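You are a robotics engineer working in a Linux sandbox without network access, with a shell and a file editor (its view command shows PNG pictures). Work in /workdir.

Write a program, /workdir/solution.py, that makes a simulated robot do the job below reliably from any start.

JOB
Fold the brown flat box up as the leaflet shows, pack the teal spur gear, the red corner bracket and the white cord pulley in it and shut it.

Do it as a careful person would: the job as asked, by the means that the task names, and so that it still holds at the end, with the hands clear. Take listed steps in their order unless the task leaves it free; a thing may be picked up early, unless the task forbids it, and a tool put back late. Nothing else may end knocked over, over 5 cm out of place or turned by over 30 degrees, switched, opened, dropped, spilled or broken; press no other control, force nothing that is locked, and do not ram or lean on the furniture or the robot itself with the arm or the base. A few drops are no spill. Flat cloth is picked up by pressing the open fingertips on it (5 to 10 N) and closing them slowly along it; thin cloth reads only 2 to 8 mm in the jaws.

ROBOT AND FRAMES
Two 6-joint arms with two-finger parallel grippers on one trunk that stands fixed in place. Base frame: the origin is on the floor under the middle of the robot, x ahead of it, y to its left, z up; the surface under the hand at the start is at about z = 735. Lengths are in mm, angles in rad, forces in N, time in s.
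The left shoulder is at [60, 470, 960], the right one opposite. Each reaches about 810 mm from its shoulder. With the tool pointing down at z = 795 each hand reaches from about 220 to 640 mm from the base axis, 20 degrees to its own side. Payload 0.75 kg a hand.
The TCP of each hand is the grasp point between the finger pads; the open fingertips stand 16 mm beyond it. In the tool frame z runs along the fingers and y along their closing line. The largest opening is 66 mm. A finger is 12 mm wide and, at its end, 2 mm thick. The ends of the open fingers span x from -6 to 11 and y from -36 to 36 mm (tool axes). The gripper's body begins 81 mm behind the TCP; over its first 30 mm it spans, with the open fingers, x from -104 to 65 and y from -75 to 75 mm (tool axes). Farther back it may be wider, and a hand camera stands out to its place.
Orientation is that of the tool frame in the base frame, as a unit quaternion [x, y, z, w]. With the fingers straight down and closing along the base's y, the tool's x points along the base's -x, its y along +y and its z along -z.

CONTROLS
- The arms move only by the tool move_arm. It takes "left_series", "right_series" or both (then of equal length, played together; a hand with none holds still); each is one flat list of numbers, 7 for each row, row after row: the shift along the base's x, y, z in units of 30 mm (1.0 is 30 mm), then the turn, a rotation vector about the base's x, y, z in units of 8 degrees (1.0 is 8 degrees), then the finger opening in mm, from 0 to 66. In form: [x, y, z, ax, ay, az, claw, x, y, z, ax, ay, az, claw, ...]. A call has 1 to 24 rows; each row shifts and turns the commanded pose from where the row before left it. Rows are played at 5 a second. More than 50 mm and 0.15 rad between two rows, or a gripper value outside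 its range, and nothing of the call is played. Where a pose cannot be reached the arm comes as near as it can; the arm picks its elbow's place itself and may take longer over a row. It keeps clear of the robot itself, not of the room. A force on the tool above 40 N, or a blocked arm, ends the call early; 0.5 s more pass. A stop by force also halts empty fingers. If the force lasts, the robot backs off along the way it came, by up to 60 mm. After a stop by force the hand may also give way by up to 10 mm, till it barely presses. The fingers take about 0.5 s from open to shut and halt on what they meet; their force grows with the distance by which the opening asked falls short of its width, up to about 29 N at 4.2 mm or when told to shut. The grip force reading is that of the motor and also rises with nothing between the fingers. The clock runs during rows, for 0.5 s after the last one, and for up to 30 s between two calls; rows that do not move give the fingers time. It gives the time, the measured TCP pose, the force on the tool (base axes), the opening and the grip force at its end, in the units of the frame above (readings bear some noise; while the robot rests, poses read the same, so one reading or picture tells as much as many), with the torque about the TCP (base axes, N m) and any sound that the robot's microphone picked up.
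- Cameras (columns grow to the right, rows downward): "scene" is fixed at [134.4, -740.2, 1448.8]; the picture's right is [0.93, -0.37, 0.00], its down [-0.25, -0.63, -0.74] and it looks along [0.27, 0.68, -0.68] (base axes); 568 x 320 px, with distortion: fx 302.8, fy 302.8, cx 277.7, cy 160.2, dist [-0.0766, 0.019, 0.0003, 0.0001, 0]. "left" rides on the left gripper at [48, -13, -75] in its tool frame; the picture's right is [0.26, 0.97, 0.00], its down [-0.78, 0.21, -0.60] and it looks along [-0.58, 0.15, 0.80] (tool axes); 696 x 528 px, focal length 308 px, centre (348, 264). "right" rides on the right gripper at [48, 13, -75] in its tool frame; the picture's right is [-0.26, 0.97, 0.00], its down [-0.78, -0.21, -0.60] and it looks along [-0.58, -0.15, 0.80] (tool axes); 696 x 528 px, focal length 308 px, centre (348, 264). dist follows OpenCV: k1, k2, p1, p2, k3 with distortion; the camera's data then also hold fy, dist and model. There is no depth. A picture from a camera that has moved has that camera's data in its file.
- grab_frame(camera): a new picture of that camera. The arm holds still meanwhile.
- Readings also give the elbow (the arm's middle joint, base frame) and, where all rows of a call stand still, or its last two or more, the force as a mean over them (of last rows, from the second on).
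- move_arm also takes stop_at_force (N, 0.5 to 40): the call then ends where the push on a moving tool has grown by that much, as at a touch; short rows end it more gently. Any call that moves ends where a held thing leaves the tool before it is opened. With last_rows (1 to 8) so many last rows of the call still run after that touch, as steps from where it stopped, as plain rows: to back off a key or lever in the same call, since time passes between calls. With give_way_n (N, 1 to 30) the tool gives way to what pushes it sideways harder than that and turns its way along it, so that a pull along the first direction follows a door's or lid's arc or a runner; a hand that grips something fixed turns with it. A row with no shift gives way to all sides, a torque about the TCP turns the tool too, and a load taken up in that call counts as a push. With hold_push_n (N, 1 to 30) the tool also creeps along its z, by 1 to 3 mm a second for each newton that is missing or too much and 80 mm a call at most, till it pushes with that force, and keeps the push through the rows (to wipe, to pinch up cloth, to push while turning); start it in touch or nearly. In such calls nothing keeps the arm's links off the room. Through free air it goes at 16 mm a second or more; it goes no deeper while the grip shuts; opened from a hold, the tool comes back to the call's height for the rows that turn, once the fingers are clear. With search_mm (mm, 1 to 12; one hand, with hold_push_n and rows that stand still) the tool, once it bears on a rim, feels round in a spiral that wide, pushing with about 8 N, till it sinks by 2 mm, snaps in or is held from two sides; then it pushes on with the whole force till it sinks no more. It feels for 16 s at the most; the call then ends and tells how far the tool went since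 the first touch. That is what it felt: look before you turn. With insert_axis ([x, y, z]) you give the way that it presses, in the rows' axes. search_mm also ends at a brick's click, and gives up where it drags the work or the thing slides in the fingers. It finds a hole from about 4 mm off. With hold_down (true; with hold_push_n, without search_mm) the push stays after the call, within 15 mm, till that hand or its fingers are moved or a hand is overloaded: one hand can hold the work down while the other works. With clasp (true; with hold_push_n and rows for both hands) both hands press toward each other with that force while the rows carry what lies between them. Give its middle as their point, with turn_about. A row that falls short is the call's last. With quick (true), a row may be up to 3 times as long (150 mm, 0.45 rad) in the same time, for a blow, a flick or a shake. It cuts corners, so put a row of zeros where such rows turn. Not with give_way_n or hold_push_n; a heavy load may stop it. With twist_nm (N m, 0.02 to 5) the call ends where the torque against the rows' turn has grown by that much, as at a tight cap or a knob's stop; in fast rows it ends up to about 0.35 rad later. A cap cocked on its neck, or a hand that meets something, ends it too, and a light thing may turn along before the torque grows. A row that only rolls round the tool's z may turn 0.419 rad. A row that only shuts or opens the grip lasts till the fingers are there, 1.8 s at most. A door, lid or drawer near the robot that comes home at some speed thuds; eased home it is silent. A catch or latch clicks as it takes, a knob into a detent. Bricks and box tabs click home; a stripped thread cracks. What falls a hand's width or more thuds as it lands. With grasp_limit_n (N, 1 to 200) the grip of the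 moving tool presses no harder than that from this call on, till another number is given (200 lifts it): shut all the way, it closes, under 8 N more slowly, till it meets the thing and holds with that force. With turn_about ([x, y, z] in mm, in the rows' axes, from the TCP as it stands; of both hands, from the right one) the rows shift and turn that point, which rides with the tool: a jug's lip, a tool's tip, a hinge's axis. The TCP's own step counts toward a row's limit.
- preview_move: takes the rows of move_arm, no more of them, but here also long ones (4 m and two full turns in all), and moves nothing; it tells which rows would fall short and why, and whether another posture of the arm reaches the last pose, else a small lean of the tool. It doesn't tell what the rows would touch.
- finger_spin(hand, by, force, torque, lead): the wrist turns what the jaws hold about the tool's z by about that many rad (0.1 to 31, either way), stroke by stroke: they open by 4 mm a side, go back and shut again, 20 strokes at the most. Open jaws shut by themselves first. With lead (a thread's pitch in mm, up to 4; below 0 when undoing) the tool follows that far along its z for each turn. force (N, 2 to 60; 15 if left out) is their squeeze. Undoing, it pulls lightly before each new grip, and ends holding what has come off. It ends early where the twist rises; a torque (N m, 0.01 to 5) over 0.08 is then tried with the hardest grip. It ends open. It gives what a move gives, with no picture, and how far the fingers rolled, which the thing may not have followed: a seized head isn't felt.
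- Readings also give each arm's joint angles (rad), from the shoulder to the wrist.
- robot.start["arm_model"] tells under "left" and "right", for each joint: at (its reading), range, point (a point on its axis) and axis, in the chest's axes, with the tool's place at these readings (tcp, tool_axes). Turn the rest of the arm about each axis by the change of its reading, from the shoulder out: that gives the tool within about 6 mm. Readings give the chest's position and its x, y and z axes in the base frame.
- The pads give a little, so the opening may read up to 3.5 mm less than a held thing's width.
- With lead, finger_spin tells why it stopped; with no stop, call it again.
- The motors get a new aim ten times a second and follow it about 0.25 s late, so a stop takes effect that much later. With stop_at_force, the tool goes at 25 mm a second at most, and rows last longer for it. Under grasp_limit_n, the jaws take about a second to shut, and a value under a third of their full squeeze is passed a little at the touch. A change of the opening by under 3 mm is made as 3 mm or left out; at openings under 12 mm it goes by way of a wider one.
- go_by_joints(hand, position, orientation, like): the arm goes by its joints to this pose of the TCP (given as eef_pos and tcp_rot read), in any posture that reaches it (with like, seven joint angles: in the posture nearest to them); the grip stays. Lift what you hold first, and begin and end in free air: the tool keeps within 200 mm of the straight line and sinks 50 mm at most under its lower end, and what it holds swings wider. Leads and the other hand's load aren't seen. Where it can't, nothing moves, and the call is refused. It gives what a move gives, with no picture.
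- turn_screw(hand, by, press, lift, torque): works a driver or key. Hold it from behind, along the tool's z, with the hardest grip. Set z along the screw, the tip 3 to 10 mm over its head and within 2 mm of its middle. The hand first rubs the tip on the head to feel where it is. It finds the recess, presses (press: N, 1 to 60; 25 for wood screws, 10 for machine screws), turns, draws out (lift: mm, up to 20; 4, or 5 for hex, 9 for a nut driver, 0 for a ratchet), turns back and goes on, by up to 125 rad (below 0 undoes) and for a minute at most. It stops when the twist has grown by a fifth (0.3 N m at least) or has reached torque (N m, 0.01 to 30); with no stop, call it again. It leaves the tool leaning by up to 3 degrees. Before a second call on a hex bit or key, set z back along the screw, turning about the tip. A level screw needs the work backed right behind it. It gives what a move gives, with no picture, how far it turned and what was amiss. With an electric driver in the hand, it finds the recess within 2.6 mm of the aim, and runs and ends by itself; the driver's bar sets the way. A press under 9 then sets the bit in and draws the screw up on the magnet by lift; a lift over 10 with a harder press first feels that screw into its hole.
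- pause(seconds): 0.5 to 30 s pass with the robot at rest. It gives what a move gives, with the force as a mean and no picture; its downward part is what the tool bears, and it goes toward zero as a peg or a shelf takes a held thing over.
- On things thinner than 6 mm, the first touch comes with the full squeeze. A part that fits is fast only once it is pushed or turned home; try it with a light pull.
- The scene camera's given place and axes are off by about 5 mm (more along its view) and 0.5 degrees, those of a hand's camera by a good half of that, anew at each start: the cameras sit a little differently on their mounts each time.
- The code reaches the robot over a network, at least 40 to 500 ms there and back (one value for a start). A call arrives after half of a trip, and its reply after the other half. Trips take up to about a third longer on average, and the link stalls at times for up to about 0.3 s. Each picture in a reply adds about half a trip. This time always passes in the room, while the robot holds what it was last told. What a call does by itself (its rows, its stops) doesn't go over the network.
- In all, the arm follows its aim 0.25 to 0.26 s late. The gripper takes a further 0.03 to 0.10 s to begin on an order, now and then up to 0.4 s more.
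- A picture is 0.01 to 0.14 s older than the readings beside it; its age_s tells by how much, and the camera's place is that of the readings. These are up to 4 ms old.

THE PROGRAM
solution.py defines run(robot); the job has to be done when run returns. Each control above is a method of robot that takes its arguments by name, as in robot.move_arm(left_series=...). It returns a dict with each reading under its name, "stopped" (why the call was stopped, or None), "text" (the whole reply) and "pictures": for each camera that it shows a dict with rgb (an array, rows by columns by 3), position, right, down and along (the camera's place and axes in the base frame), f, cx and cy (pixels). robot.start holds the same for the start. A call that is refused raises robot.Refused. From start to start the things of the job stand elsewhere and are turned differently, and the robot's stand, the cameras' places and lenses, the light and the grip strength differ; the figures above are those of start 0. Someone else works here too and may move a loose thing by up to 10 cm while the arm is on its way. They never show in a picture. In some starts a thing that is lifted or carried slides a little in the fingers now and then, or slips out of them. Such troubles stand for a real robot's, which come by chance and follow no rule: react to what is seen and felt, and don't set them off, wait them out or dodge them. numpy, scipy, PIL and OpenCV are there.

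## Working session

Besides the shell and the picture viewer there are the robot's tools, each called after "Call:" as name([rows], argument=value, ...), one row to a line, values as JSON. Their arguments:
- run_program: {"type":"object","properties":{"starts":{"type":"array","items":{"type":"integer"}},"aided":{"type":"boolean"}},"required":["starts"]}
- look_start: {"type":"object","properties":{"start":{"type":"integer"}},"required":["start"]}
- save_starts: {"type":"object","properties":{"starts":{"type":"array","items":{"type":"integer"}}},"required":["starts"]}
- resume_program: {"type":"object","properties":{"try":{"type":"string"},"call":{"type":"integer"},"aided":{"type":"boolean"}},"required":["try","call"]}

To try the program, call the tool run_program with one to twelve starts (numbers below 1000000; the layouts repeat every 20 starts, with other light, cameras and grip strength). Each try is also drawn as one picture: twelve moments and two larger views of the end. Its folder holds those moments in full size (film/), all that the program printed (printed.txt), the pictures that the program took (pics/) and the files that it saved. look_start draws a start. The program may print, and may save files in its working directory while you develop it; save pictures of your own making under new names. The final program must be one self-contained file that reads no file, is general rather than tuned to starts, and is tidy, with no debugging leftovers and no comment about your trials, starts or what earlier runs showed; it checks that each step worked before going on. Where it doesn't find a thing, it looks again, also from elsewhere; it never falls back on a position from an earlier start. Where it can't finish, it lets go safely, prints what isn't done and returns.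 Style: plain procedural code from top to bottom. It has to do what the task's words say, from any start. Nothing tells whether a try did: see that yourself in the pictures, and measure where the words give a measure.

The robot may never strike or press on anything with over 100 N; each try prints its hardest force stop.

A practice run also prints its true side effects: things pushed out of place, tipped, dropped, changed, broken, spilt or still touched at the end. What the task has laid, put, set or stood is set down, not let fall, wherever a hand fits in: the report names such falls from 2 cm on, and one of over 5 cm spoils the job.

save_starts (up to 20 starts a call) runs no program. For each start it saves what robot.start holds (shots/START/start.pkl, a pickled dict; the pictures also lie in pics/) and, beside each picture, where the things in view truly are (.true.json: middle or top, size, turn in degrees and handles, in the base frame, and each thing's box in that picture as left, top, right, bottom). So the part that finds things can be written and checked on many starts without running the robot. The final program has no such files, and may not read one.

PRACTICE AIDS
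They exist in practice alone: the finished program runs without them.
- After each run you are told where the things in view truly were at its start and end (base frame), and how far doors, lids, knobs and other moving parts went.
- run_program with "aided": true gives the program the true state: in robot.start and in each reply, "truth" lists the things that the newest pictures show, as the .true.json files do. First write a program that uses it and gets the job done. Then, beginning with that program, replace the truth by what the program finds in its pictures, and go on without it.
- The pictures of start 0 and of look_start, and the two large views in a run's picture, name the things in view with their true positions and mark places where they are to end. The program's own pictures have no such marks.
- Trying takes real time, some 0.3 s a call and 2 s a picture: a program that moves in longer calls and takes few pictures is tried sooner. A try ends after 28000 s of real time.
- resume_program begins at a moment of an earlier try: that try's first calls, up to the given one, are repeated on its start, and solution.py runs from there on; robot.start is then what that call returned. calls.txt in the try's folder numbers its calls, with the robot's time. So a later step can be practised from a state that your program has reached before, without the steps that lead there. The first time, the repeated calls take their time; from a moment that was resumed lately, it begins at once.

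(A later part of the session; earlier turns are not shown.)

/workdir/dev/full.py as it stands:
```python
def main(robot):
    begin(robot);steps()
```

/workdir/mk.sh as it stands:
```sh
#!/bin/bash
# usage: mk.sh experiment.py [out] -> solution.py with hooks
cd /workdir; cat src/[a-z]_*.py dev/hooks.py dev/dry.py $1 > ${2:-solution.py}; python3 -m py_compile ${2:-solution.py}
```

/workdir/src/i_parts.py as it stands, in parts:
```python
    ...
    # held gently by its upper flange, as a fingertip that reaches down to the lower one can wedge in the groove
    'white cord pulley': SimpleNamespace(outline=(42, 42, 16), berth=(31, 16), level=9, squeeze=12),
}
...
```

```bash
cd /workdir; cat > dev/pul_show.py <<'EOF'
import sys,re
for s in sys.argv[1:]:
    print(s);out=''
    for l in open(f'/workdir/runs/{s}/dbg.txt'):
        if l.startswith("('gripped'"): out+='\n w%s z%s'%(re.findall(r', ([\d.]+)\)',l)[0],l.split()[3].split(',')[2])
        elif l.startswith('released'): out+=' | '+' '.join(l.split()[3:])
        elif l.startswith(('===','NO','STILL','brac','  !','EXC')): out+='\n'+l.strip()[:420]
    print(out)
EOF
python3 dev/pul_show.py 063_start25 063_start37
```

```text
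063_start25

brac 271.9,115.2 3 T[270.0, 116.0, 743.0] | gear 460.9,176.4 1 T[458.0, 176.0, 743.0] | pull 595.6,210.6 2 T[593.0, 210.0, 743.0] [[815.0, 345.0], [770.0, 350.0], [360.0, 350.0], [250.0, 345.0], [240.0, 340.0], [205.0, 320.0], [200.0, 315.0], [200.0, 30.0], [205.0, -565.0], [210.0, -595.0], [270.0, -600.0], [795.0, -600.0], [810.0, -595.0], [815.0, -590.0]]
 w45.8 z2.0 | gear -1.1,0.5 8.9 [456.0, 178.0, 743.0]
 w45.8 z2.7 | gear 1.5,0.0 8.9 [458.0, 177.0, 743.0]
 w45.8 z1.9 | gear 0.3,0.0 9.2 [457.0, 177.0, 743.0]
 w45.8 z1.7 | gear -0.9,0.5 9.2 [456.0, 177.0, 743.0]
 w29.4 z1.8 | bracket 0.2,0.9 5.3 [269.0, 114.0, 743.0]
 w29.7 z3.6 | bracket 3.5,-1.7 8.9 [270.0, 112.0, 743.0]
 w29.4 z2.1 | bracket -1.1,2.8 6.4 [267.0, 116.0, 743.0]
 w29.4 z1.8 | bracket 1.7,1.1 8.5 [269.0, 115.0, 743.0]
 w41.4 z5.9 | pulley 0.1,1.1 0.6 [593.0, 211.0, 743.0]
 w41.4 z6.5 | pulley -0.6,0.6 0.7 [593.0, 210.0, 743.0]
 w41.2 z5.4 | pulley 0.2,-0.6 0.6 [593.0, 209.0, 743.0]
 w41.2 z6.5 | pulley 0.9,-1.5 0.7 [594.0, 208.0, 743.0]
 w41.2 z5.2 | pulley -1.0,-2.4 0.3 [592.0, 207.0, 743.0]
 w41.2 z6.4 | pulley -0.8,1.5 0.9 [592.0, 211.0, 743.0]
 w41.2 z5.3 | pulley 0.9,-0.4 0.9 [594.0, 209.0, 743.0]
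 w41.2 z6.9 | pulley -2.9,0.5 0.6 [590.0, 210.0, 743.0]
 w41.2 z7.0 | pulley 2.3,-2.5 1.0 [595.0, 207.0, 743.0]
 w41.4 z7.9 | pulley -2.4,-2.5 1.2 [591.0, 207.0, 743.0]
 w41.2 z5.0 | pulley 0.5,-1.9 0.9 [594.0, 208.0, 743.0]
 w41.2 z6.3 | pulley -3.3,0.7 0.9 [590.0, 210.0, 743.0]
 w41.2 z5.6 | pulley -1.0,-0.7 0.9 [592.0, 209.0, 743.0]
 w40.9 z4.6 | pulley -1.1,0.0 1.3 [593.0, 209.0, 743.0]
=== bad grip
 w40.5 z1.7 | pulley None None [601.0, 218.0, 766.0] | pulley 7.4,8.4 6.4 [601.0, 218.0, 743.0]
 w40.7 z2.6 | pulley -1.7,-1.4 0.5 [592.0, 208.0, 743.0]
 w40.7 z1.1 | pulley 1.4,-3.2 0.8 [595.0, 207.0, 743.0]
 w40.7 z1.0 | pulley -2.9,-0.7 1.1 [591.0, 209.0, 743.0]
 w40.5 z2.5 | pulley 4.3,8.0 2.8 [598.0, 217.0, 743.0]
 w40.5 z1.3 | pulley -1.4,-1.1 0.8 [592.0, 208.0, 743.0]
 w40.5 z1.1 | pulley 0.2,-3.0 0.6 [593.0, 207.0, 743.0]
 w40.7 z2.9 | pulley -0.1,-0.8 0.6 [593.0, 209.0, 743.0]
 w40.0 z1.7 | pulley 2.9,-0.2 1.5 [596.0, 209.0, 743.0]
 w40.0 z1.6 | pulley 3.6,8.6 11.2 [597.0, 218.0, 743.0]
 w40.7 z4.5 | pulley -1.0,0.6 0.7 [592.0, 210.0, 743.0]
 w40.2 z1.8 | pulley None None [600.0, 216.0, 767.0] | pulley 7.1,6.1 8.5 [600.0, 216.0, 743.0]
 w40.5 z4.9 | pulley -3.5,-1.0 0.5 [590.0, 209.0, 743.0]
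 w39.8 z1.6 | pulley 1.4,-2.4 0.9 [595.0, 207.0, 743.0]
 w39.8 z2.1 | pulley 2.2,3.2 0.6 [595.0, 213.0, 743.0]
 w39.8 z1.0 | pulley 0.1,-1.4 0.8 [593.0, 208.0, 743.0]
 w39.8 z1.1 | pulley -0.2,-0.8 0.9 [593.0, 209.0, 743.0]
 w39.8 z1.3 | pulley 0.7,-1.1 0.7 [594.0, 209.0, 743.0]
 w39.8 z1.4 | pulley -0.2,-1.5 1.2 [593.0, 208.0, 743.0]
 w39.8 z1.2 | pulley 1.6,-1.8 1.1 [595.0, 208.0, 743.0]
 w39.8 z1.1 | pulley -1.3,-2.5 0.9 [592.0, 207.0, 743.0]
 w39.8 z1.7 | pulley -0.7,-0.6 1.3 [593.0, 209.0, 743.0]
 w39.8 z1.2 | pulley -1.9,0.7 1.3 [592.0, 210.0, 743.0]
 w39.8 z1.8 | pulley 4.6,1.4 0.9 [598.0, 211.0, 743.0]
 w39.8 z3.4 | pulley -1.1,0.6 0.8 [592.0, 210.0, 743.0]
 w39.8 z1.5 | pulley 0.1,-1.5 1.7 [594.0, 208.0, 743.0]
063_start37

brac 258.2,186.3 45 T[257.0, 184.0, 743.0] | gear 470.5,144.5 1 T[469.0, 140.0, 743.0] | pull 305.4,84.5 1 T[305.0, 79.0, 743.0] [[815.0, 250.0], [790.0, 255.0], [450.0, 260.0], [210.0, 260.0], [200.0, 255.0], [200.0, 10.0], [230.0, -690.0], [690.0, -690.0], [695.0, -685.0], [815.0, -85.0]]
 w45.7 z3.8 | gear -0.4,-0.2 9.5 [468.0, 141.0, 743.0]
 w45.7 z4.2 | gear 2.8,-0.2 9.4 [471.0, 141.0, 743.0]
 w45.7 z4.4 | gear 1.7,2.5 9.9 [469.0, 142.0, 743.0]
 w45.7 z4.6 | gear 0.1,1.8 9.4 [468.0, 143.0, 743.0]
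 w55.1 z2.6 | bracket 1.7,-2.2 22.0 [260.0, 184.0, 743.0]
 w55.1 z2.6 | bracket 0.6,-1.3 22.0 [259.0, 185.0, 743.0]
 w55.1 z2.9 | bracket -0.1,0.2 18.9 [258.0, 186.0, 743.0]
 w55.1 z3.8 | bracket 1.6,-3.9 19.2 [260.0, 182.0, 743.0]
 w41.0 z6.0 | pulley -1.2,1.5 0.9 [303.0, 81.0, 743.0]
 w41.0 z6.5 | pulley -0.1,-2.0 0.7 [304.0, 77.0, 743.0]
 w40.7 z6.1 | pulley -1.3,1.2 1.1 [303.0, 81.0, 743.0]
 w40.7 z6.6 | pulley 2.0,-2.3 0.8 [307.0, 77.0, 743.0]
 w41.0 z9.1 | pulley 1.2,1.3 1.0 [305.0, 81.0, 743.0]
 w40.7 z6.6 | pulley 2.4,1.1 1.3 [307.0, 80.0, 743.0]
 w40.7 z7.7 | pulley 2.2,1.4 1.0 [306.0, 81.0, 743.0]
 w40.3 z7.3 | pulley 2.1,1.7 0.7 [307.0, 81.0, 743.0]
 w40.0 z8.2 | pulley 3.6,-1.3 1.0 [308.0, 78.0, 743.0]
 w40.0 z6.9 | pulley 0.9,2.6 1.2 [306.0, 82.0, 743.0]
 w40.0 z6.4 | pulley 3.0,-0.7 1.0 [307.0, 79.0, 743.0]
 w40.0 z8.7 | pulley 1.0,2.6 0.8 [305.0, 82.0, 743.0]
 w40.0 z8.2 | pulley 0.0,0.7 1.1 [305.0, 80.0, 743.0]
 w40.0 z7.3 | pulley 1.2,0.9 0.8 [306.0, 81.0, 743.0]
=== bad grip
 w40.0 z2.9 | pulley 0.1,1.4 1.7 [305.0, 81.0, 743.0]
 w39.6 z3.1 | pulley 1.2,1.0 1.3 [306.0, 81.0, 743.0]
 w39.6 z2.5 | pulley 2.2,0.7 0.9 [307.0, 80.0, 743.0]
 w39.6 z2.4 | pulley 1.6,2.3 1.1 [306.0, 82.0, 743.0]
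 w39.6 z2.7 | pulley 3.2,0.8 0.9 [307.0, 80.0, 743.0]
 w40.0 z3.4 | pulley 1.9,3.0 0.9 [306.0, 83.0, 743.0]
 w39.6 z2.6 | pulley 0.5,0.0 0.9 [305.0, 80.0, 743.0]
 w39.6 z2.4 | pulley 0.8,2.0 1.2 [305.0, 81.0, 743.0]
 w39.6 z2.5 | pulley 3.3,-2.7 1.0 [308.0, 77.0, 743.0]
 w39.6 z2.5 | pulley 1.6,1.0 2.3 [307.0, 81.0, 743.0]
 w39.6 z2.4 | pulley -0.7,2.9 2.2 [305.0, 83.0, 743.0]
 w39.6 z2.5 | pulley 1.8,1.4 1.4 [307.0, 81.0, 743.0]
 w39.6 z2.4 | pulley 3.0,-0.2 0.6 [307.0, 79.0, 743.0]
 w39.6 z2.4 | pulley 1.3,1.5 1.2 [306.0, 81.0, 743.0]
 w39.6 z2.5 | pulley 5.1,-2.3 1.1 [310.0, 77.0, 743.0]
 w39.6 z2.5 | pulley 1.5,0.8 0.9 [306.0, 80.0, 743.0]
 w39.6 z2.3 | pulley -0.2,2.0 1.0 [304.0, 82.0, 743.0]
 w39.6 z2.7 | pulley 5.2,4.9 0.6 [310.0, 84.0, 743.0]
 w39.6 z2.8 | pulley 1.6,0.5 1.3 [306.0, 80.0, 743.0]
 w39.6 z2.4 | pulley 1.8,0.5 1.0 [306.0, 80.0, 743.0]
 w39.6 z2.4 | pulley 2.6,0.3 1.2 [307.0, 80.0, 743.0]
 w39.6 z2.6 | pulley 1.2,-2.0 1.6 [306.0, 78.0, 743.0]
 w39.6 z2.5 | pulley -0.7,1.9 1.9 [305.0, 81.0, 743.0]
 w39.6 z2.4 | pulley 3.1,0.8 0.7 [308.0, 80.0, 743.0]
 w39.6 z2.7 | pulley -1.4,0.7 2.5 [304.0, 80.0, 743.0]
 w39.6 z2.8 | pulley 0.3,0.7 1.2 [305.0, 80.0, 743.0]
```

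```bash
cd /workdir; sed -i 's/berth=(31, 16), level=9,/berth=(31, 16), level=10,/' src/i_parts.py; cat > dev/sumrun.py <<'EOF'
import sys,re,glob
for d in sorted(glob.glob(f'/workdir/runs/{sys.argv[1]}*'),key=lambda d:int(d.split('start')[1])):
    L=open(d+'/dbg.txt').read().splitlines()
    c=lambda p:sum(bool(re.match(p,l)) for l in L)
    res=[l for l in L if l.startswith('#### RESULT')][-1]
    looks=[int(l.split()[3]) for l in L if l.startswith('look')]
    print(d.split('/')[-1],res[12:19],'t',[l for l in L if l.startswith('#### STEP')][-1].split()[-3],
      'drag',c(r"slid "),'side',c('folded '),'bent',c('bent '),'roll',c(r"\('shut'"),'top',c('on top'),'lid',c('rest '),'wing',c('wing '),'pick',c(r"\('gripped"),'rel',c('released'),'shut',c('behind '),'looks',len(looks),'min',min(looks or [0]),'scan',c('  scan'))
    print('     ',re.sub(r'F[FB]E\S* |N[FB]E\S* ','',res[res.index('T['):]))
    for l in L:
        if re.match(r"TROUBLE|EXC|  ! \d+ stopped|look \w+ False|\('put back|released.*None|spot.*None",l): print('      >',l[:170])
EOF
./mk.sh dev/full.py; python3 dev/sumrun.py 052 | head -20
```

```text
052_start0 9 True  t 1237.2 drag 3 side 2 bent 7 roll 4 top 1 lid 1 wing 2 pick 4 rel 0 shut 1 looks 26 min 38 scan 0
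      T[368,-18,-2 FS89? NS89 FW90 WT84 IW95 BW88 L93 FW98? NW96 FL87]
      >   ! 273 stopped in row 13 (left hand): the held thing left the tool; the commanded pose is now the measured one stopped in row 13 (left hand): the held thing left the too
      > TROUBLE roll_front_wall () the front wall is not between the fingers T[361,-13,2 FS89 NS89 FFE89 FBE87 NFE89 NBE87 FW86 WT14 IW123]
      >   ! 289 stopped in row 24 (left hand): the held thing left the tool; the commanded pose is now the measured one stopped in row 24 (left hand): the held thing left the too
      >   ! 354 stopped in row 6 (right hand): the held thing left the tool; the commanded pose is now the measured one stopped in row 6 (right hand): the held thing left the too
      >   ! 382 stopped in row 6 (right hand): the held thing left the tool; the commanded pose is now the measured one stopped in row 6 (right hand): the held thing left the too
      > look left False 58 E[368.1,-34.9,-1.7 FS86 NS83 FFE81 FBE86 NFE82 NBE86 FW90 WT90 IW90 BW39 L15 FW93 NW92 FL53] T[369,-34,-2 FS89 NS89 FFE90 FBE87? NFE90 NBE87? FW90 WT84
      > look left False 38 E[368.1,-34.9,-1.7 FS86 NS83 FFE81 FBE86 NFE82 NBE86 FW90 WT90 IW90 BW39 L15 FW93 NW92 FL53] T[369,-34,-2 FS89? NS89 FFE90 FBE87? NFE90 NBE87 FW90 WT84
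052_start2 9 True  t 1155.5 drag 4 side 2 bent 7 roll 1 top 1 lid 1 wing 2 pick 5 rel 0 shut 1 looks 24 min 71 scan 1
      T[373,-9,-2 FS89? NS89? FW90 WT90 IW89 BW88 L93 FW96? NW95 FL87]
      >   ! 292 stopped in row 15 (left hand): the held thing left the tool; the commanded pose is now the measured one stopped in row 15 (left hand): the held thing left the too
      >   ! 357 stopped in row 6 (right hand): the held thing left the tool; the commanded pose is now the measured one stopped in row 6 (right hand): the held thing left the too
052_start4 9 True  t 1140.3 drag 4 side 2 bent 7 roll 1 top 1 lid 1 wing 2 pick 6 rel 0 shut 2 looks 25 min 74 scan 3
      T[368,92,-3 FS89 NS89 FW90 WT87 IW92 BW88? L93 FW98 NW97 FL87]
      >   ! 302 stopped in row 15 (left hand): the held thing left the tool; the commanded pose is now the measured one stopped in row 15 (left hand): the held thing left the too
      >   ! 365 stopped in row 6 (right hand): the held thing left the tool; the commanded pose is now the measured one stopped in row 6 (right hand): the held thing left the too
      >   ! 392 stopped in row 6 (right hand): the held thing left the tool; the commanded pose is now the measured one stopped in row 6 (right hand): the held thing left the too
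052_start7 9 True  t 1083.8 drag 4 side 2 bent 7 roll 2 top 1 lid 1 wing 2 pick 5 rel 0 shut 1 looks 24 min 69 scan 1
      T[373,-7,-1 FS89? NS89? FW90 WT86 IW94 BW88 L92 FW98? NW97 FL88]
```

Call:
run_program(starts=[37,137,112,113,104,110,121,135,138,128,123,106], aided=true)

```text
start 37: the program ran to its end; ended at 1067 s after 430 calls; force stops 0; side effects: none; picture: runs/064_start37/film.png
truly, at the start (base frame, mm): brown flat box middle [413.0, -158.0, 736.0], turned 151.0 degrees; teal spur gear middle [469.0, 140.0, 743.0], turned 29.0 degrees; brown flat box inside top [412.0, -160.0, 738.0], turned 151.0 degrees; red corner bracket middle [257.0, 184.0, 743.0], turned 136.0 degrees; white cord pulley middle [305.0, 79.0, 743.0], turned -4.0 degrees; brown flat box right side middle [310.0, -100.0, 736.0], turned to 0.0 degrees (shut 90.0, open 0.0); brown flat box right front ear middle [365.0, -2.0, 736.0], turned to -0.0 degrees (shut 90.0, open 0.0); brown flat box right back ear middle [255.0, -198.0, 736.0], turned to 0.0 degrees (shut 90.0, open 0.0); brown flat box back wall middle [357.0, -257.0, 736.0], turned to -0.0 degrees (shut 90.0, open 0.0); brown flat box front wall middle [468.0, -59.0, 736.0], turned to -0.0 degrees (shut 90.0, open 0.0); brown flat box wall top middle [483.0, -33.0, 736.0], turned to -0.0 degrees (shut 90.0, open 0.0); brown flat box inner wall middle [497.0, -8.0, 736.0], turned to -0.0 degrees (shut 90.0, open 0.0); brown flat box left side middle [516.0, -216.0, 736.0], turned to 0.0 degrees (shut 90.0, open 0.0); brown flat box right lid wing middle [208.0, -301.0, 736.0], turned to 0.0 degrees (shut 90.0, open 0.0); brown flat box lid middle [304.0, -351.0, 736.0], turned to 0.0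 degrees (shut 90.0, open 0.0); brown flat box left back ear middle [460.0, -314.0, 736.0], turned to 0.0 degrees (shut 90.0, open 0.0)
truly, at the end (base frame, mm): brown flat box middle [374.0, -14.0, 736.0], turned 179.0 degrees; teal spur gear middle [590.0, 199.0, 743.0], turned 56.0 degrees; brown flat box inside top [374.0, -15.0, 738.0], turned 179.0 degrees; red corner bracket middle [542.0, 136.0, 743.0], turned -124.0 degrees; white cord pulley middle [514.0, 201.0, 743.0], turned 22.0 degrees; brown flat box lid flap middle [371.0, -290.0, 878.0], turned to -10.4 degrees (shut 90.0, open 0.0); brown flat box right lid wing middle [264.0, -210.0, 818.0], turned to 0.1 degrees (shut 90.0, open 0.0); brown flat box lid middle [372.0, -209.0, 815.0], turned to 9.9 degrees (shut 90.0, open 0.0); brown flat box left lid wing middle [465.0, -200.0, 833.0], turned to 73.1 degrees (shut 90.0, open 0.0); brown flat box right back ear middle [311.0, -98.0, 763.0], turned to 86.5 degrees (shut 90.0, open 0.0); brown flat box back wall middle [373.0, -123.0, 750.0], turned to 29.9 degrees (shut 90.0, open 0.0); brown flat box wall top middle [376.0, 70.0, 789.0], turned to 90.6 degrees (shut 90.0, open 0.0); brown flat box front wall middle [376.0, 73.0, 763.0], turned to 89.5 degrees (shut 90.0, open 0.0); brown flat box inner wall middle [375.0, 66.0, 763.0], turned to 88.6 degrees (shut 90.0, open 0.0); brown flat box left back ear middle [436.0, -99.0, 763.0], turned to 86.9 degrees (shut 90.0, open 0.0); brown flat box right side middle [283.0, -12.0, 763.0], turned to 89.2 degrees (shut 90.0, open 0.0)
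truly, parts that move: brown flat box right side turns from 90 (shut) to 0 (open) degrees: 0 at the start, 0 to 143.3 on the way, 89.2 at the end; brown flat box right front ear turns from 90 (shut) to 0 (open) degrees: -0 at the start, -19.5 to 146.8 on the way, 89.6 at the end; brown flat box right back ear turns from 90 (shut) to 0 (open) degrees: 0 at the start, -19.5 to 146.8 on the way, 86.5 at the end; brown flat box back wall turns from 90 (shut) to 0 (open) degrees: -0 at the start, -1.6 to 86 on the way, 29.9 at the end; brown flat box front wall turns from 90 (shut) to 0 (open) degrees: -0 at the start, -0.2 to 90.5 on the way, 89.5 at the end; brown flat box wall top turns from 90 (shut) to 0 (open) degrees: -0 at the start, -0.1 to 90.7 on the way, 90.6 at the end; brown flat box inner wall turns from 90 (shut) to 0 (open) degrees: -0 at the start, -0 to 110.7 on the way, 88.6 at the end; brown flat box left side turns from 90 (shut) to 0 (open) degrees: 0 at the start, 0 to 148.2 on the way, 89.2 at the end

start 137: the program ran to its end; ended at 1277 s after 506 calls; force stops 0; side effects: none; picture: runs/064_start137/film.png
truly, at the start (base frame, mm): brown flat box middle [413.0, -158.0, 736.0], turned 151.0 degrees; teal spur gear middle [469.0, 140.0, 743.0], turned 29.0 degrees; brown flat box inside top [412.0, -160.0, 738.0], turned 151.0 degrees; red corner bracket middle [257.0, 184.0, 743.0], turned 136.0 degrees; white cord pulley middle [305.0, 79.0, 743.0], turned -4.0 degrees; brown flat box right front ear middle [365.0, -2.0, 736.0], turned to -0.0 degrees (shut 90.0, open 0.0); brown flat box back wall middle [357.0, -257.0, 736.0], turned to -0.0 degrees (shut 90.0, open 0.0); brown flat box right back ear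 middle [255.0, -198.0, 736.0], turned to 0.0 degrees (shut 90.0, open 0.0); brown flat box right side middle [310.0, -100.0, 736.0], turned to 0.0 degrees (shut 90.0, open 0.0); brown flat box inner wall middle [497.0, -8.0, 736.0], turned to -0.0 degrees (shut 90.0, open 0.0); brown flat box left back ear middle [460.0, -314.0, 736.0], turned to 0.0 degrees (shut 90.0, open 0.0); brown flat box wall top middle [483.0, -33.0, 736.0], turned to -0.0 degrees (shut 90.0, open 0.0); brown flat box left side middle [516.0, -216.0, 736.0], turned to 0.0 degrees (shut 90.0, open 0.0); brown flat box lid middle [304.0, -351.0, 736.0], turned to 0.0 degrees (shut 90.0, open 0.0); brown flat box front wall middle [468.0, -59.0, 736.0], turned to -0.0 degrees (shut 90.0, open 0.0); brown flat box right lid wing middle [208.0, -301.0, 736.0], turned to 0.0 degrees (shut 90.0, open 0.0)
truly, at the end (base frame, mm): brown flat box right back ear middle [308.0, -85.0, 763.0], turned to 89.5 degrees (shut 90.0, open 0.0); brown flat box wall top middle [374.0, 80.0, 790.0], turned to 86.7 degrees (shut 90.0, open 0.0); brown flat box back wall middle [371.0, -91.0, 763.0], turned to 87.6 degrees (shut 90.0, open 0.0); brown flat box front wall middle [374.0, 84.0, 763.0], turned to 89.5 degrees (shut 90.0, open 0.0); brown flat box inner wall middle [374.0, 77.0, 764.0], turned to 92.5 degrees (shut 90.0, open 0.0); brown flat box lid flap middle [374.0, 72.0, 766.0], turned to 87.0 degrees (shut 90.0, open 0.0); brown flat box lid middle [372.0, -10.0, 789.0], turned to 92.8 degrees (shut 90.0, open 0.0); brown flat box right lid wing middle [286.0, -5.0, 768.0], turned to 90.9 degrees (shut 90.0, open 0.0); brown flat box right side middle [281.0, -1.0, 763.0], turned to 89.4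 degrees (shut 90.0, open 0.0); brown flat box left lid wing middle [459.0, -9.0, 768.0], turned to 91.0 degrees (shut 90.0, open 0.0); brown flat box left side middle [464.0, -5.0, 763.0], turned to 89.4 degrees (shut 90.0, open 0.0)
truly, parts that move: brown flat box right front ear turns from 90 (shut) to 0 (open) degrees: -0 at the start, -24.6 to 147.4 on the way, 89.6 at the end; brown flat box back wall turns from 90 (shut) to 0 (open) degrees: -0 at the start, -2.2 to 90.5 on the way, 87.6 at the end; brown flat box right back ear turns from 90 (shut) to 0 (open) degrees: 0 at the start, -24.5 to 146.7 on the way, 89.5 at the end; brown flat box right side turns from 90 (shut) to 0 (open) degrees: 0 at the start, 0 to 145.2 on the way, 89.4 at the end; brown flat box inner wall turns from 90 (shut) to 0 (open) degrees: -0 at the start, -0 to 122.7 on the way, 92.5 at the end; brown flat box left back ear turns from 90 (shut) to 0 (open) degrees: 0 at the start, -32.6 to 146.7 on the way, 89.5 at the end; brown flat box wall top turns from 90 (shut) to 0 (open) degrees: -0 at the start, -0.1 to 87 on the way, 86.7 at the end; brown flat box left side turns from 90 (shut) to 0 (open) degrees: 0 at the start, 0 to 148 on the way, 89.4 at the end

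start 112: the program ran to its end; ended at 1242 s after 463 calls; force stops 0; side effects: none; picture: runs/064_start112/film.png
truly, at the start (base frame, mm): brown flat box middle [406.0, -68.0, 736.0], turned 167.0 degrees; teal spur gear middle [505.0, 209.0, 743.0], turned -57.0 degrees; brown flat box inside top [405.0, -69.0, 738.0], turned 167.0 degrees; red corner bracket middle [608.0, 279.0, 743.0], turned 165.0 degrees; white cord pulley middle [377.0, 234.0, 743.0], turned 77.0 degrees; brown flat box right side middle [291.0, -41.0, 736.0], turned to 0.0 degrees (shut 90.0, open 0.0); brown flat box inner wall middle [444.0, 100.0, 736.0], turned to -0.0 degrees (shut 90.0, open 0.0); brown flat box right front ear middle [316.0, 68.0, 736.0], turned to -0.0 degrees (shut 90.0, open 0.0); brown flat box front wall middle [431.0, 43.0, 736.0], turned to -0.0 degrees (shut 90.0, open 0.0); brown flat box wall top middle [438.0, 72.0, 736.0], turned to -0.0 degrees (shut 90.0, open 0.0); brown flat box right back ear middle [265.0, -151.0, 736.0], turned to 0.0 degrees (shut 90.0, open 0.0); brown flat box back wall middle [380.0, -178.0, 736.0], turned to -0.0 degrees (shut 90.0, open 0.0); brown flat box left side middle [521.0, -94.0, 736.0], turned to 0.0 degrees (shut 90.0, open 0.0); brown flat box left front ear middle [546.0, 15.0, 736.0], turned to -0.0 degrees (shut 90.0, open 0.0); brown flat box left back ear middle [496.0, -204.0, 736.0], turned to 0.0 degrees (shut 90.0, open 0.0); brown flat box right lid wing middle [250.0, -263.0, 736.0], turned to 0.0 degrees (shut 90.0, open 0.0)
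truly, at the end (base frame, mm): brown flat box right back ear middle [312.0, -94.0, 763.0], turned to 89.6 degrees (shut 90.0, open 0.0); brown flat box back wall middle [374.0, -100.0, 763.0], turned to 87.7 degrees (shut 90.0, open 0.0); brown flat box wall top middle [378.0, 71.0, 790.0], turned to 86.0 degrees (shut 90.0, open 0.0); brown flat box front wall middle [378.0, 75.0, 763.0], turned to 89.5 degrees (shut 90.0, open 0.0); brown flat box inner wall middle [378.0, 67.0, 764.0], turned to 93.2 degrees (shut 90.0, open 0.0); brown flat box lid flap middle [378.0, 63.0, 765.0], turned to 86.5 degrees (shut 90.0, open 0.0); brown flat box right lid wing middle [290.0, -15.0, 767.0], turned to 93.3 degrees (shut 90.0, open 0.0); brown flat box lid middle [376.0, -19.0, 788.0], turned to 93.3 degrees (shut 90.0, open 0.0); brown flat box right side middle [284.0, -10.0, 763.0], turned to 89.4 degrees (shut 90.0, open 0.0); brown flat box left lid wing middle [461.0, -18.0, 767.0], turned to 95.5 degrees (shut 90.0, open 0.0); brown flat box left side middle [468.0, -14.0, 763.0], turned to 89.4 degrees (shut 90.0, open 0.0)
truly, parts that move: brown flat box right side turns from 90 (shut) to 0 (open) degrees: 0 at the start, 0 to 146.4 on the way, 89.4 at the end; brown flat box inner wall turns from 90 (shut) to 0 (open) degrees: -0 at the start, -0 to 124.3 on the way, 93.2 at the end; brown flat box right front ear turns from 90 (shut) to 0 (open) degrees: -0 at the start, -27.9 to 146.7 on the way, 89.6 at the end; brown flat box front wall turns from 90 (shut) to 0 (open) degrees: -0 at the start, -1.2 to 90.5 on the way, 89.5 at the end; brown flat box wall top turns from 90 (shut) to 0 (open) degrees: -0 at the start, -0.1 to 86.4 on the way, 86 at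 the end; brown flat box right back ear turns from 90 (shut) to 0 (open) degrees: 0 at the start, -27.9 to 146.2 on the way, 89.6 at the end; brown flat box back wall turns from 90 (shut) to 0 (open) degrees: -0 at the start, -2.2 to 90.5 on the way, 87.7 at the end; brown flat box left side turns from 90 (shut) to 0 (open) degrees: 0 at the start, 0 to 147.6 on the way, 89.4 at the end

start 113: the program ran to its end; ended at 1263 s after 483 calls; force stops 0; side effects: none; picture: runs/064_start113/film.png
truly, at the start (base frame, mm): brown flat box middle [414.0, -66.0, 736.0], turned 144.0 degrees; teal spur gear middle [417.0, 180.0, 743.0], turned 139.0 degrees; brown flat box inside top [413.0, -68.0, 738.0], turned 144.0 degrees; red corner bracket middle [404.0, 273.0, 743.0], turned 131.0 degrees; white cord pulley middle [273.0, 159.0, 743.0], turned 113.0 degrees; brown flat box back wall middle [346.0, -158.0, 736.0], turned to -0.0 degrees (shut 90.0, open 0.0); brown flat box right back ear middle [252.0, -87.0, 736.0], turned to 0.0 degrees (shut 90.0, open 0.0); brown flat box right side middle [319.0, 4.0, 736.0], turned to 0.0 degrees (shut 90.0, open 0.0); brown flat box lid middle [282.0, -244.0, 736.0], turned to -0.0 degrees (shut 90.0, open 0.0); brown flat box left back ear middle [442.0, -227.0, 736.0], turned to 0.0 degrees (shut 90.0, open 0.0); brown flat box left side middle [509.0, -137.0, 736.0], turned to -0.0 degrees (shut 90.0, open 0.0); brown flat box right lid wing middle [194.0, -183.0, 736.0], turned to 0.0 degrees (shut 90.0, open 0.0); brown flat box front wall middle [481.0, 25.0, 736.0], turned to -0.0 degrees (shut 90.0, open 0.0); brown flat box right front ear middle [386.0, 94.0, 736.0], turned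 to -0.0 degrees (shut 90.0, open 0.0); brown flat box left lid wing middle [367.0, -311.0, 736.0], turned to 0.0 degrees (shut 90.0, open 0.0); brown flat box wall top middle [499.0, 49.0, 736.0], turned to -0.0 degrees (shut 90.0, open 0.0)
truly, at the end (base frame, mm): brown flat box right back ear middle [310.0, -92.0, 763.0], turned to 89.6 degrees (shut 90.0, open 0.0); brown flat box wall top middle [375.0, 74.0, 790.0], turned to 87.4 degrees (shut 90.0, open 0.0); brown flat box back wall middle [372.0, -97.0, 763.0], turned to 87.7 degrees (shut 90.0, open 0.0); brown flat box front wall middle [375.0, 78.0, 763.0], turned to 89.5 degrees (shut 90.0, open 0.0); brown flat box inner wall middle [374.0, 70.0, 764.0], turned to 91.8 degrees (shut 90.0, open 0.0); brown flat box lid flap middle [374.0, 66.0, 764.0], turned to 86.3 degrees (shut 90.0, open 0.0); brown flat box lid middle [373.0, -16.0, 788.0], turned to 93.5 degrees (shut 90.0, open 0.0); brown flat box right lid wing middle [288.0, -12.0, 767.0], turned to 95.0 degrees (shut 90.0, open 0.0); brown flat box right side middle [282.0, -8.0, 763.0], turned to 89.5 degrees (shut 90.0, open 0.0); brown flat box left lid wing middle [458.0, -14.0, 767.0], turned to 97.1 degrees (shut 90.0, open 0.0); brown flat box left side middle [465.0, -10.0, 763.0], turned to 89.5 degrees (shut 90.0, open 0.0)
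truly, parts that move: brown flat box back wall turns from 90 (shut) to 0 (open) degrees: -0 at the start, -1.7 to 90.5 on the way, 87.7 at the end; brown flat box right back ear turns from 90 (shut) to 0 (open) degrees: 0 at the start, -27.5 to 146.8 on the way, 89.6 at the end; brown flat box right side turns from 90 (shut) to 0 (open) degrees: 0 at the start, 0 to 146.2 on the way, 89.5 at the end; brown flat box lid turns from 90 (shut) to 0 (open) degrees: -0 at the start, -0.7 to 93.5 on the way, 93.5 at the end; brown flat box left back ear turns from 90 (shut) to 0 (open) degrees: 0 at the start, -27.9 to 146.4 on the way, 89.5 at the end; brown flat box left side turns from 90 (shut) to 0 (open) degrees: -0 at the start, -0 to 146.9 on the way, 89.5 at the end; brown flat box right lid wing turns from 90 (shut) to 0 (open) degrees: 0 at the start, -0.4 to 162.4 on the way, 95 at the end; brown flat box front wall turns from 90 (shut) to 0 (open) degrees: -0 at the start, -2.6 to 90.5 on the way, 89.5 at the end

start 104: the program ran to its end; ended at 1256 s after 514 calls; force stops 0; side effects: none; picture: runs/064_start104/film.png
truly, at the start (base frame, mm): brown flat box middle [474.0, -172.0, 736.0], turned 160.0 degrees; teal spur gear middle [355.0, 204.0, 743.0], turned 53.0 degrees; brown flat box inside top [473.0, -174.0, 738.0], turned 160.0 degrees; red corner bracket middle [306.0, 21.0, 743.0], turned 19.0 degrees; white cord pulley middle [537.0, 82.0, 743.0], turned 159.0 degrees; brown flat box right back ear middle [324.0, -237.0, 736.0], turned to 0.0 degrees (shut 90.0, open 0.0); brown flat box right side middle [363.0, -131.0, 736.0], turned to 0.0 degrees (shut 90.0, open 0.0); brown flat box back wall middle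 [434.0, -279.0, 736.0], turned to -0.0 degrees (shut 90.0, open 0.0); brown flat box right lid wing middle [295.0, -345.0, 736.0], turned to 0.0 degrees (shut 90.0, open 0.0); brown flat box right front ear middle [403.0, -26.0, 736.0], turned to -0.0 degrees (shut 90.0, open 0.0); brown flat box lid middle [397.0, -380.0, 736.0], turned to 0.0 degrees (shut 90.0, open 0.0); brown flat box front wall middle [514.0, -66.0, 736.0], turned to -0.0 degrees (shut 90.0, open 0.0); brown flat box left back ear middle [545.0, -319.0, 736.0], turned to 0.0 degrees (shut 90.0, open 0.0); brown flat box left side middle [585.0, -214.0, 736.0], turned to 0.0 degrees (shut 90.0, open 0.0); brown flat box wall top middle [524.0, -38.0, 736.0], turned to -0.0 degrees (shut 90.0, open 0.0); brown flat box inner wall middle [534.0, -11.0, 736.0], turned to -0.0 degrees (shut 90.0, open 0.0)
truly, at the end (base frame, mm): brown flat box right back ear middle [313.0, -87.0, 763.0], turned to 89.5 degrees (shut 90.0, open 0.0); brown flat box wall top middle [377.0, 79.0, 790.0], turned to 88.6 degrees (shut 90.0, open 0.0); brown flat box back wall middle [375.0, -92.0, 763.0], turned to 87.7 degrees (shut 90.0, open 0.0); brown flat box front wall middle [377.0, 82.0, 763.0], turned to 89.5 degrees (shut 90.0, open 0.0); brown flat box inner wall middle [377.0, 75.0, 764.0], turned to 90.6 degrees (shut 90.0, open 0.0); brown flat box lid flap middle [377.0, 71.0, 764.0], turned to 86.4 degrees (shut 90.0, open 0.0); brown flat box lid middle [376.0, -12.0, 788.0], turned to 93.4 degrees (shut 90.0, open 0.0); brown flat box right side middle [285.0, -3.0, 763.0], turned to 89.5 degrees (shut 90.0, open 0.0); brown flat box left lid wing middle [461.0, -9.0, 767.0], turned to 96.9 degrees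 (shut 90.0, open 0.0); brown flat box left side middle [468.0, -6.0, 763.0], turned to 89.5 degrees (shut 90.0, open 0.0)
truly, parts that move: brown flat box right back ear turns from 90 (shut) to 0 (open) degrees: 0 at the start, -23.6 to 146.3 on the way, 89.5 at the end; brown flat box right side turns from 90 (shut) to 0 (open) degrees: 0 at the start, 0 to 144.8 on the way, 89.5 at the end; brown flat box back wall turns from 90 (shut) to 0 (open) degrees: -0 at the start, -1.6 to 90.5 on the way, 87.7 at the end; brown flat box right lid wing turns from 90 (shut) to 0 (open) degrees: 0 at the start, -0.1 to 164.4 on the way, 97.5 at the end; brown flat box right front ear turns from 90 (shut) to 0 (open) degrees: -0 at the start, -23.6 to 147.1 on the way, 89.6 at the end; brown flat box lid turns from 90 (shut) to 0 (open) degrees: 0 at the start, -0.7 to 93.4 on the way, 93.4 at the end; brown flat box front wall turns from 90 (shut) to 0 (open) degrees: -0 at the start, -0.1 to 90.6 on the way, 89.5 at the end; brown flat box left back ear turns from 90 (shut) to 0 (open) degrees: 0 at the start, -29 to 147.5 on the way, 89.5 at the end

start 110: the program ran to its end; ended at 1164 s after 453 calls; force stops 0; side effects: none; picture: runs/064_start110/film.png
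truly, at the start (base frame, mm): brown flat box middle [340.0, -31.0, 736.0], turned -168.0 degrees; teal spur gear middle [476.0, 249.0, 743.0], turned -40.0 degrees; brown flat box inside top [340.0, -33.0, 738.0], turned -168.0 degrees; red corner bracket middle [373.0, 292.0, 743.0], turned 169.0 degrees; white cord pulley middle [249.0, 208.0, 743.0], turned -43.0 degrees; brown flat box inner wall middle [304.0, 137.0, 736.0], turned to -0.0 degrees (shut 90.0, open 0.0); brown flat box wall top middle [310.0, 109.0, 736.0], turned to -0.0 degrees (shut 90.0, open 0.0); brown flat box left front ear middle [432.0, 103.0, 736.0], turned to -0.0 degrees (shut 90.0, open 0.0); brown flat box front wall middle [316.0, 79.0, 736.0], turned to -0.0 degrees (shut 90.0, open 0.0); brown flat box right side middle [224.0, -56.0, 736.0], turned to 0.0 degrees (shut 90.0, open 0.0); brown flat box back wall middle [363.0, -142.0, 736.0], turned to -0.0 degrees (shut 90.0, open 0.0); brown flat box right back ear middle [248.0, -166.0, 736.0], turned to 0.0 degrees (shut 90.0, open 0.0); brown flat box right front ear middle [201.0, 54.0, 736.0], turned to -0.0 degrees (shut 90.0, open 0.0); brown flat box left side middle [455.0, -7.0, 736.0], turned to 0.0 degrees (shut 90.0, open 0.0); brown flat box left back ear middle [479.0, -117.0, 736.0], turned to 0.0 degrees (shut 90.0, open 0.0); brown flat box lid middle [386.0, -248.0, 736.0], turned to 0.0 degrees (shut 90.0, open 0.0)
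truly, at the end (base frame, mm): brown flat box back wall middle [369.0, -101.0, 763.0], turned to 87.7 degrees (shut 90.0, open 0.0); brown flat box wall top middle [368.0, 70.0, 789.0], turned to 93.1 degrees (shut 90.0, open 0.0); brown flat box front wall middle [368.0, 73.0, 763.0], turned to 89.5 degrees (shut 90.0, open 0.0); brown flat box inner wall middle [368.0, 66.0, 763.0], turned to 86.1 degrees (shut 90.0, open 0.0); brown flat box lid flap middle [368.0, 62.0, 764.0], turned to 86.2 degrees (shut 90.0, open 0.0); brown flat box lid middle [368.0, -21.0, 788.0], turned to 93.6 degrees (shut 90.0, open 0.0); brown flat box right lid wing middle [284.0, -18.0, 767.0], turned to 96.3 degrees (shut 90.0, open 0.0); brown flat box right side middle [277.0, -14.0, 763.0], turned to 89.7 degrees (shut 90.0, open 0.0); brown flat box left lid wing middle [453.0, -17.0, 767.0], turned to 96.5 degrees (shut 90.0, open 0.0); brown flat box left side middle [460.0, -13.0, 763.0], turned to 89.7 degrees (shut 90.0, open 0.0)
truly, parts that move: brown flat box inner wall turns from 90 (shut) to 0 (open) degrees: -0 at the start, -0 to 109.5 on the way, 86.1 at the end; brown flat box wall top turns from 90 (shut) to 0 (open) degrees: -0 at the start, -0.2 to 95.3 on the way, 93.1 at the end; brown flat box left front ear turns from 90 (shut) to 0 (open) degrees: -0 at the start, -29.3 to 147 on the way, 89.6 at the end; brown flat box front wall turns from 90 (shut) to 0 (open) degrees: -0 at the start, -0 to 90.6 on the way, 89.5 at the end; brown flat box right side turns from 90 (shut) to 0 (open) degrees: 0 at the start, 0 to 145.2 on the way, 89.7 at the end; brown flat box back wall turns from 90 (shut) to 0 (open) degrees: -0 at the start, -1.7 to 90.5 on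 the way, 87.7 at the end; brown flat box right back ear turns from 90 (shut) to 0 (open) degrees: 0 at the start, -24.7 to 146.9 on the way, 89.5 at the end; brown flat box right front ear turns from 90 (shut) to 0 (open) degrees: -0 at the start, -24.8 to 146.9 on the way, 89.6 at the end

start 121: the program ran to its end; ended at 1190 s after 452 calls; force stops 0; side effects: none; picture: runs/064_start121/film.png
truly, at the start (base frame, mm): brown flat box middle [395.0, -16.0, 736.0], turned 153.0 degrees; teal spur gear middle [349.0, 333.0, 743.0], turned 104.0 degrees; brown flat box inside top [395.0, -18.0, 738.0], turned 153.0 degrees; red corner bracket middle [526.0, 231.0, 743.0], turned -34.0 degrees; white cord pulley middle [376.0, 248.0, 743.0], turned -49.0 degrees; brown flat box right side middle [290.0, 37.0, 736.0], turned to 0.0 degrees (shut 90.0, open 0.0); brown flat box right back ear middle [239.0, -63.0, 736.0], turned to 0.0 degrees (shut 90.0, open 0.0); brown flat box back wall middle [344.0, -117.0, 736.0], turned to -0.0 degrees (shut 90.0, open 0.0); brown flat box right front ear middle [341.0, 137.0, 736.0], turned to -0.0 degrees (shut 90.0, open 0.0); brown flat box right lid wing middle [197.0, -168.0, 736.0], turned to 0.0 degrees (shut 90.0, open 0.0); brown flat box front wall middle [447.0, 85.0, 736.0], turned to -0.0 degrees (shut 90.0, open 0.0); brown flat box lid middle [295.0, -214.0, 736.0], turned to -0.0 degrees (shut 90.0, open 0.0); brown flat box wall top middle [460.0, 111.0, 736.0], turned to -0.0 degrees (shut 90.0, open 0.0); brown flat box inner wall middle [474.0, 137.0, 736.0], turned to -0.0 degrees (shut 90.0, open 0.0); brown flat box left side middle [501.0, -70.0, 736.0], turned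 to -0.0 degrees (shut 90.0, open 0.0); brown flat box left back ear middle [449.0, -170.0, 736.0], turned to 0.0 degrees (shut 90.0, open 0.0)
truly, at the end (base frame, mm): brown flat box wall top middle [370.0, 85.0, 790.0], turned to 89.4 degrees (shut 90.0, open 0.0); brown flat box right back ear middle [305.0, -81.0, 763.0], turned to 89.5 degrees (shut 90.0, open 0.0); brown flat box back wall middle [368.0, -86.0, 763.0], turned to 87.7 degrees (shut 90.0, open 0.0); brown flat box front wall middle [370.0, 88.0, 763.0], turned to 89.5 degrees (shut 90.0, open 0.0); brown flat box inner wall middle [370.0, 81.0, 763.0], turned to 89.9 degrees (shut 90.0, open 0.0); brown flat box lid flap middle [370.0, 77.0, 764.0], turned to 86.3 degrees (shut 90.0, open 0.0); brown flat box lid middle [369.0, -6.0, 788.0], turned to 93.5 degrees (shut 90.0, open 0.0); brown flat box right lid wing middle [284.0, -2.0, 767.0], turned to 95.8 degrees (shut 90.0, open 0.0); brown flat box right side middle [277.0, 3.0, 763.0], turned to 89.5 degrees (shut 90.0, open 0.0); brown flat box left lid wing middle [454.0, -4.0, 767.0], turned to 95.6 degrees (shut 90.0, open 0.0); brown flat box left side middle [461.0, 0.0, 763.0], turned to 89.5 degrees (shut 90.0, open 0.0)
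truly, parts that move: brown flat box right side turns from 90 (shut) to 0 (open) degrees: 0 at the start, 0 to 145.3 on the way, 89.5 at the end; brown flat box right back ear turns from 90 (shut) to 0 (open) degrees: 0 at the start, -25 to 147 on the way, 89.5 at the end; brown flat box back wall turns from 90 (shut) to 0 (open) degrees: -0 at the start, -1.6 to 90.5 on the way, 87.7 at the end; brown flat box right front ear turns from 90 (shut) to 0 (open) degrees: -0 at the start, -25.1 to 146.3 on the way, 89.6 at the end; brown flat box right lid wing turns from 90 (shut) to 0 (open) degrees: 0 at the start, -0.2 to 162.1 on the way, 95.8 at the end; brown flat box front wall turns from 90 (shut) to 0 (open) degrees: -0 at the start, -1.1 to 90.5 on the way, 89.5 at the end; brown flat box lid turns from 90 (shut) to 0 (open) degrees: -0 at the start, -0.5 to 93.5 on the way, 93.5 at the end; brown flat box wall top turns from 90 (shut) to 0 (open) degrees: -0 at the start, -0.1 to 89.6 on the way, 89.4 at the end

start 135: the program ran to its end; ended at 1382 s after 489 calls; force stops 0; side effects: none; picture: runs/064_start135/film.png
truly, at the start (base frame, mm): brown flat box middle [463.0, -79.0, 736.0], turned -170.0 degrees; teal spur gear middle [342.0, 183.0, 743.0], turned 145.0 degrees; brown flat box inside top [463.0, -81.0, 738.0], turned -170.0 degrees; red corner bracket middle [540.0, 184.0, 743.0], turned -164.0 degrees; white cord pulley middle [416.0, 157.0, 743.0], turned -87.0 degrees; brown flat box right side middle [347.0, -100.0, 736.0], turned to 0.0 degrees (shut 90.0, open 0.0); brown flat box right front ear middle [327.0, 11.0, 736.0], turned to -0.0 degrees (shut 90.0, open 0.0); brown flat box right back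 ear middle [367.0, -211.0, 736.0], turned to 0.0 degrees (shut 90.0, open 0.0); brown flat box front wall middle [443.0, 32.0, 736.0], turned to -0.0 degrees (shut 90.0, open 0.0); brown flat box wall top middle [438.0, 61.0, 736.0], turned to -0.0 degrees (shut 90.0, open 0.0); brown flat box back wall middle [483.0, -191.0, 736.0], turned to -0.0 degrees (shut 90.0, open 0.0); brown flat box inner wall middle [433.0, 90.0, 736.0], turned to -0.0 degrees (shut 90.0, open 0.0); brown flat box left side middle [579.0, -59.0, 736.0], turned to 0.0 degrees (shut 90.0, open 0.0); brown flat box right lid wing middle [397.0, -320.0, 736.0], turned to 0.0 degrees (shut 90.0, open 0.0); brown flat box left front ear middle [560.0, 52.0, 736.0], turned to -0.0 degrees (shut 90.0, open 0.0); brown flat box lid middle [502.0, -297.0, 736.0], turned to 0.0 degrees (shut 90.0, open 0.0)
truly, at the end (base frame, mm): brown flat box right back ear middle [307.0, -91.0, 763.0], turned to 89.5 degrees (shut 90.0, open 0.0); brown flat box wall top middle [373.0, 74.0, 789.0], turned to 94.0 degrees (shut 90.0, open 0.0); brown flat box back wall middle [369.0, -97.0, 763.0], turned to 87.8 degrees (shut 90.0, open 0.0); brown flat box front wall middle [373.0, 78.0, 763.0], turned to 89.5 degrees (shut 90.0, open 0.0); brown flat box inner wall middle [373.0, 70.0, 763.0], turned to 85.3 degrees (shut 90.0, open 0.0); brown flat box lid flap middle [373.0, 66.0, 761.0], turned to 85.4 degrees (shut 90.0, open 0.0); brown flat box lid middle [371.0, -16.0, 786.0], turned to 94.3 degrees (shut 90.0, open 0.0); brown flat box right lid wing middle [287.0, -11.0, 766.0], turned to 97.6 degrees (shut 90.0, open 0.0); brown flat box right side middle [279.0, -7.0, 763.0], turned to 89.8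 degrees (shut 90.0, open 0.0); brown flat box left lid wing middle [455.0, -16.0, 766.0], turned to 97.4 degrees (shut 90.0, open 0.0); brown flat box left side middle [463.0, -11.0, 763.0], turned to 89.8 degrees (shut 90.0, open 0.0)
truly, parts that move: brown flat box right side turns from 90 (shut) to 0 (open) degrees: 0 at the start, 0 to 146 on the way, 89.8 at the end; brown flat box right front ear turns from 90 (shut) to 0 (open) degrees: -0 at the start, -27.1 to 146.9 on the way, 89.6 at the end; brown flat box right back ear turns from 90 (shut) to 0 (open) degrees: 0 at the start, -27.1 to 146.7 on the way, 89.5 at the end; brown flat box front wall turns from 90 (shut) to 0 (open) degrees: -0 at the start, -0.5 to 90.5 on the way, 89.5 at the end; brown flat box wall top turns from 90 (shut) to 0 (open) degrees: -0 at the start, -0.1 to 97.8 on the way, 94 at the end; brown flat box back wall turns from 90 (shut) to 0 (open) degrees: -0 at the start, -1.7 to 90.5 on the way, 87.8 at the end; brown flat box inner wall turns from 90 (shut) to 0 (open) degrees: -0 at the start, -0 to 109.3 on the way, 85.3 at the end; brown flat box left side turns from 90 (shut) to 0 (open) degrees: 0 at the start, 0 to 150.1 on the way, 89.8 at the end

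start 138: the program ran to its end; ended at 1370 s after 518 calls; force stops 0; side effects: none; picture: runs/064_start138/film.png
truly, at the start (base frame, mm): brown flat box middle [432.0, -192.0, 736.0], turned 152.0 degrees; teal spur gear middle [441.0, 99.0, 743.0], turned -152.0 degrees; brown flat box inside top [431.0, -194.0, 738.0], turned 152.0 degrees; red corner bracket middle [297.0, -15.0, 743.0], turned -85.0 degrees; white cord pulley middle [309.0, 160.0, 743.0], turned 149.0 degrees; brown flat box left side middle [536.0, -248.0, 736.0], turned to -0.0 degrees (shut 90.0, open 0.0); brown flat box back wall middle [379.0, -292.0, 736.0], turned to -0.0 degrees (shut 90.0, open 0.0); brown flat box left back ear middle [483.0, -347.0, 736.0], turned to 0.0 degrees (shut 90.0, open 0.0); brown flat box front wall middle [486.0, -92.0, 736.0], turned to -0.0 degrees (shut 90.0, open 0.0); brown flat box right side middle [328.0, -136.0, 736.0], turned to 0.0 degrees (shut 90.0, open 0.0); brown flat box left front ear middle [589.0, -149.0, 736.0], turned to -0.0 degrees (shut 90.0, open 0.0); brown flat box right back ear middle [275.0, -235.0, 736.0], turned to 0.0 degrees (shut 90.0, open 0.0); brown flat box wall top middle [500.0, -66.0, 736.0], turned to -0.0 degrees (shut 90.0, open 0.0); brown flat box lid middle [327.0, -387.0, 736.0], turned to 0.0 degrees (shut 90.0, open 0.0); brown flat box left lid wing middle [420.0, -441.0, 736.0], turned to 0.0 degrees (shut 90.0, open 0.0); brown flat box inner wall middle [514.0, -40.0, 736.0], turned to -0.0 degrees (shut 90.0, open 0.0)
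truly, at the end (base frame, mm): brown flat box wall top middle [366.0, 86.0, 790.0], turned to 87.0 degrees (shut 90.0, open 0.0); brown flat box right back ear middle [303.0, -81.0, 763.0], turned to 89.5 degrees (shut 90.0, open 0.0); brown flat box front wall middle [366.0, 89.0, 763.0], turned to 89.5 degrees (shut 90.0, open 0.0); brown flat box back wall middle [366.0, -85.0, 763.0], turned to 87.7 degrees (shut 90.0, open 0.0); brown flat box inner wall middle [366.0, 82.0, 764.0], turned to 92.2 degrees (shut 90.0, open 0.0); brown flat box lid flap middle [366.0, 78.0, 766.0], turned to 86.8 degrees (shut 90.0, open 0.0); brown flat box lid middle [366.0, -5.0, 789.0], turned to 92.9 degrees (shut 90.0, open 0.0); brown flat box right lid wing middle [281.0, -2.0, 768.0], turned to 97.7 degrees (shut 90.0, open 0.0); brown flat box right side middle [274.0, 2.0, 763.0], turned to 89.4 degrees (shut 90.0, open 0.0); brown flat box left lid wing middle [450.0, -2.0, 768.0], turned to 98.0 degrees (shut 90.0, open 0.0); brown flat box left side middle [458.0, 2.0, 763.0], turned to 89.4 degrees (shut 90.0, open 0.0)
truly, parts that move: brown flat box left side turns from 90 (shut) to 0 (open) degrees: -0 at the start, -0 to 147.4 on the way, 89.4 at the end; brown flat box back wall turns from 90 (shut) to 0 (open) degrees: -0 at the start, -2.2 to 90.5 on the way, 87.7 at the end; brown flat box left back ear turns from 90 (shut) to 0 (open) degrees: 0 at the start, -29.9 to 147.7 on the way, 89.5 at the end; brown flat box front wall turns from 90 (shut) to 0 (open) degrees: -0 at the start, -0.2 to 90.6 on the way, 89.5 at the end; brown flat box right side turns from 90 (shut) to 0 (open) degrees: 0 at the start, 0 to 145.1 on the way, 89.4 at the end;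 brown flat box left front ear turns from 90 (shut) to 0 (open) degrees: -0 at the start, -30 to 146.2 on the way, 89.6 at the end; brown flat box right back ear turns from 90 (shut) to 0 (open) degrees: 0 at the start, -24.2 to 146.2 on the way, 89.5 at the end; brown flat box wall top turns from 90 (shut) to 0 (open) degrees: -0 at the start, -0.1 to 87.3 on the way, 87 at the end

start 128: the program ran to its end; ended at 1291 s after 508 calls; force stops 0; side effects: none; picture: runs/064_start128/film.png
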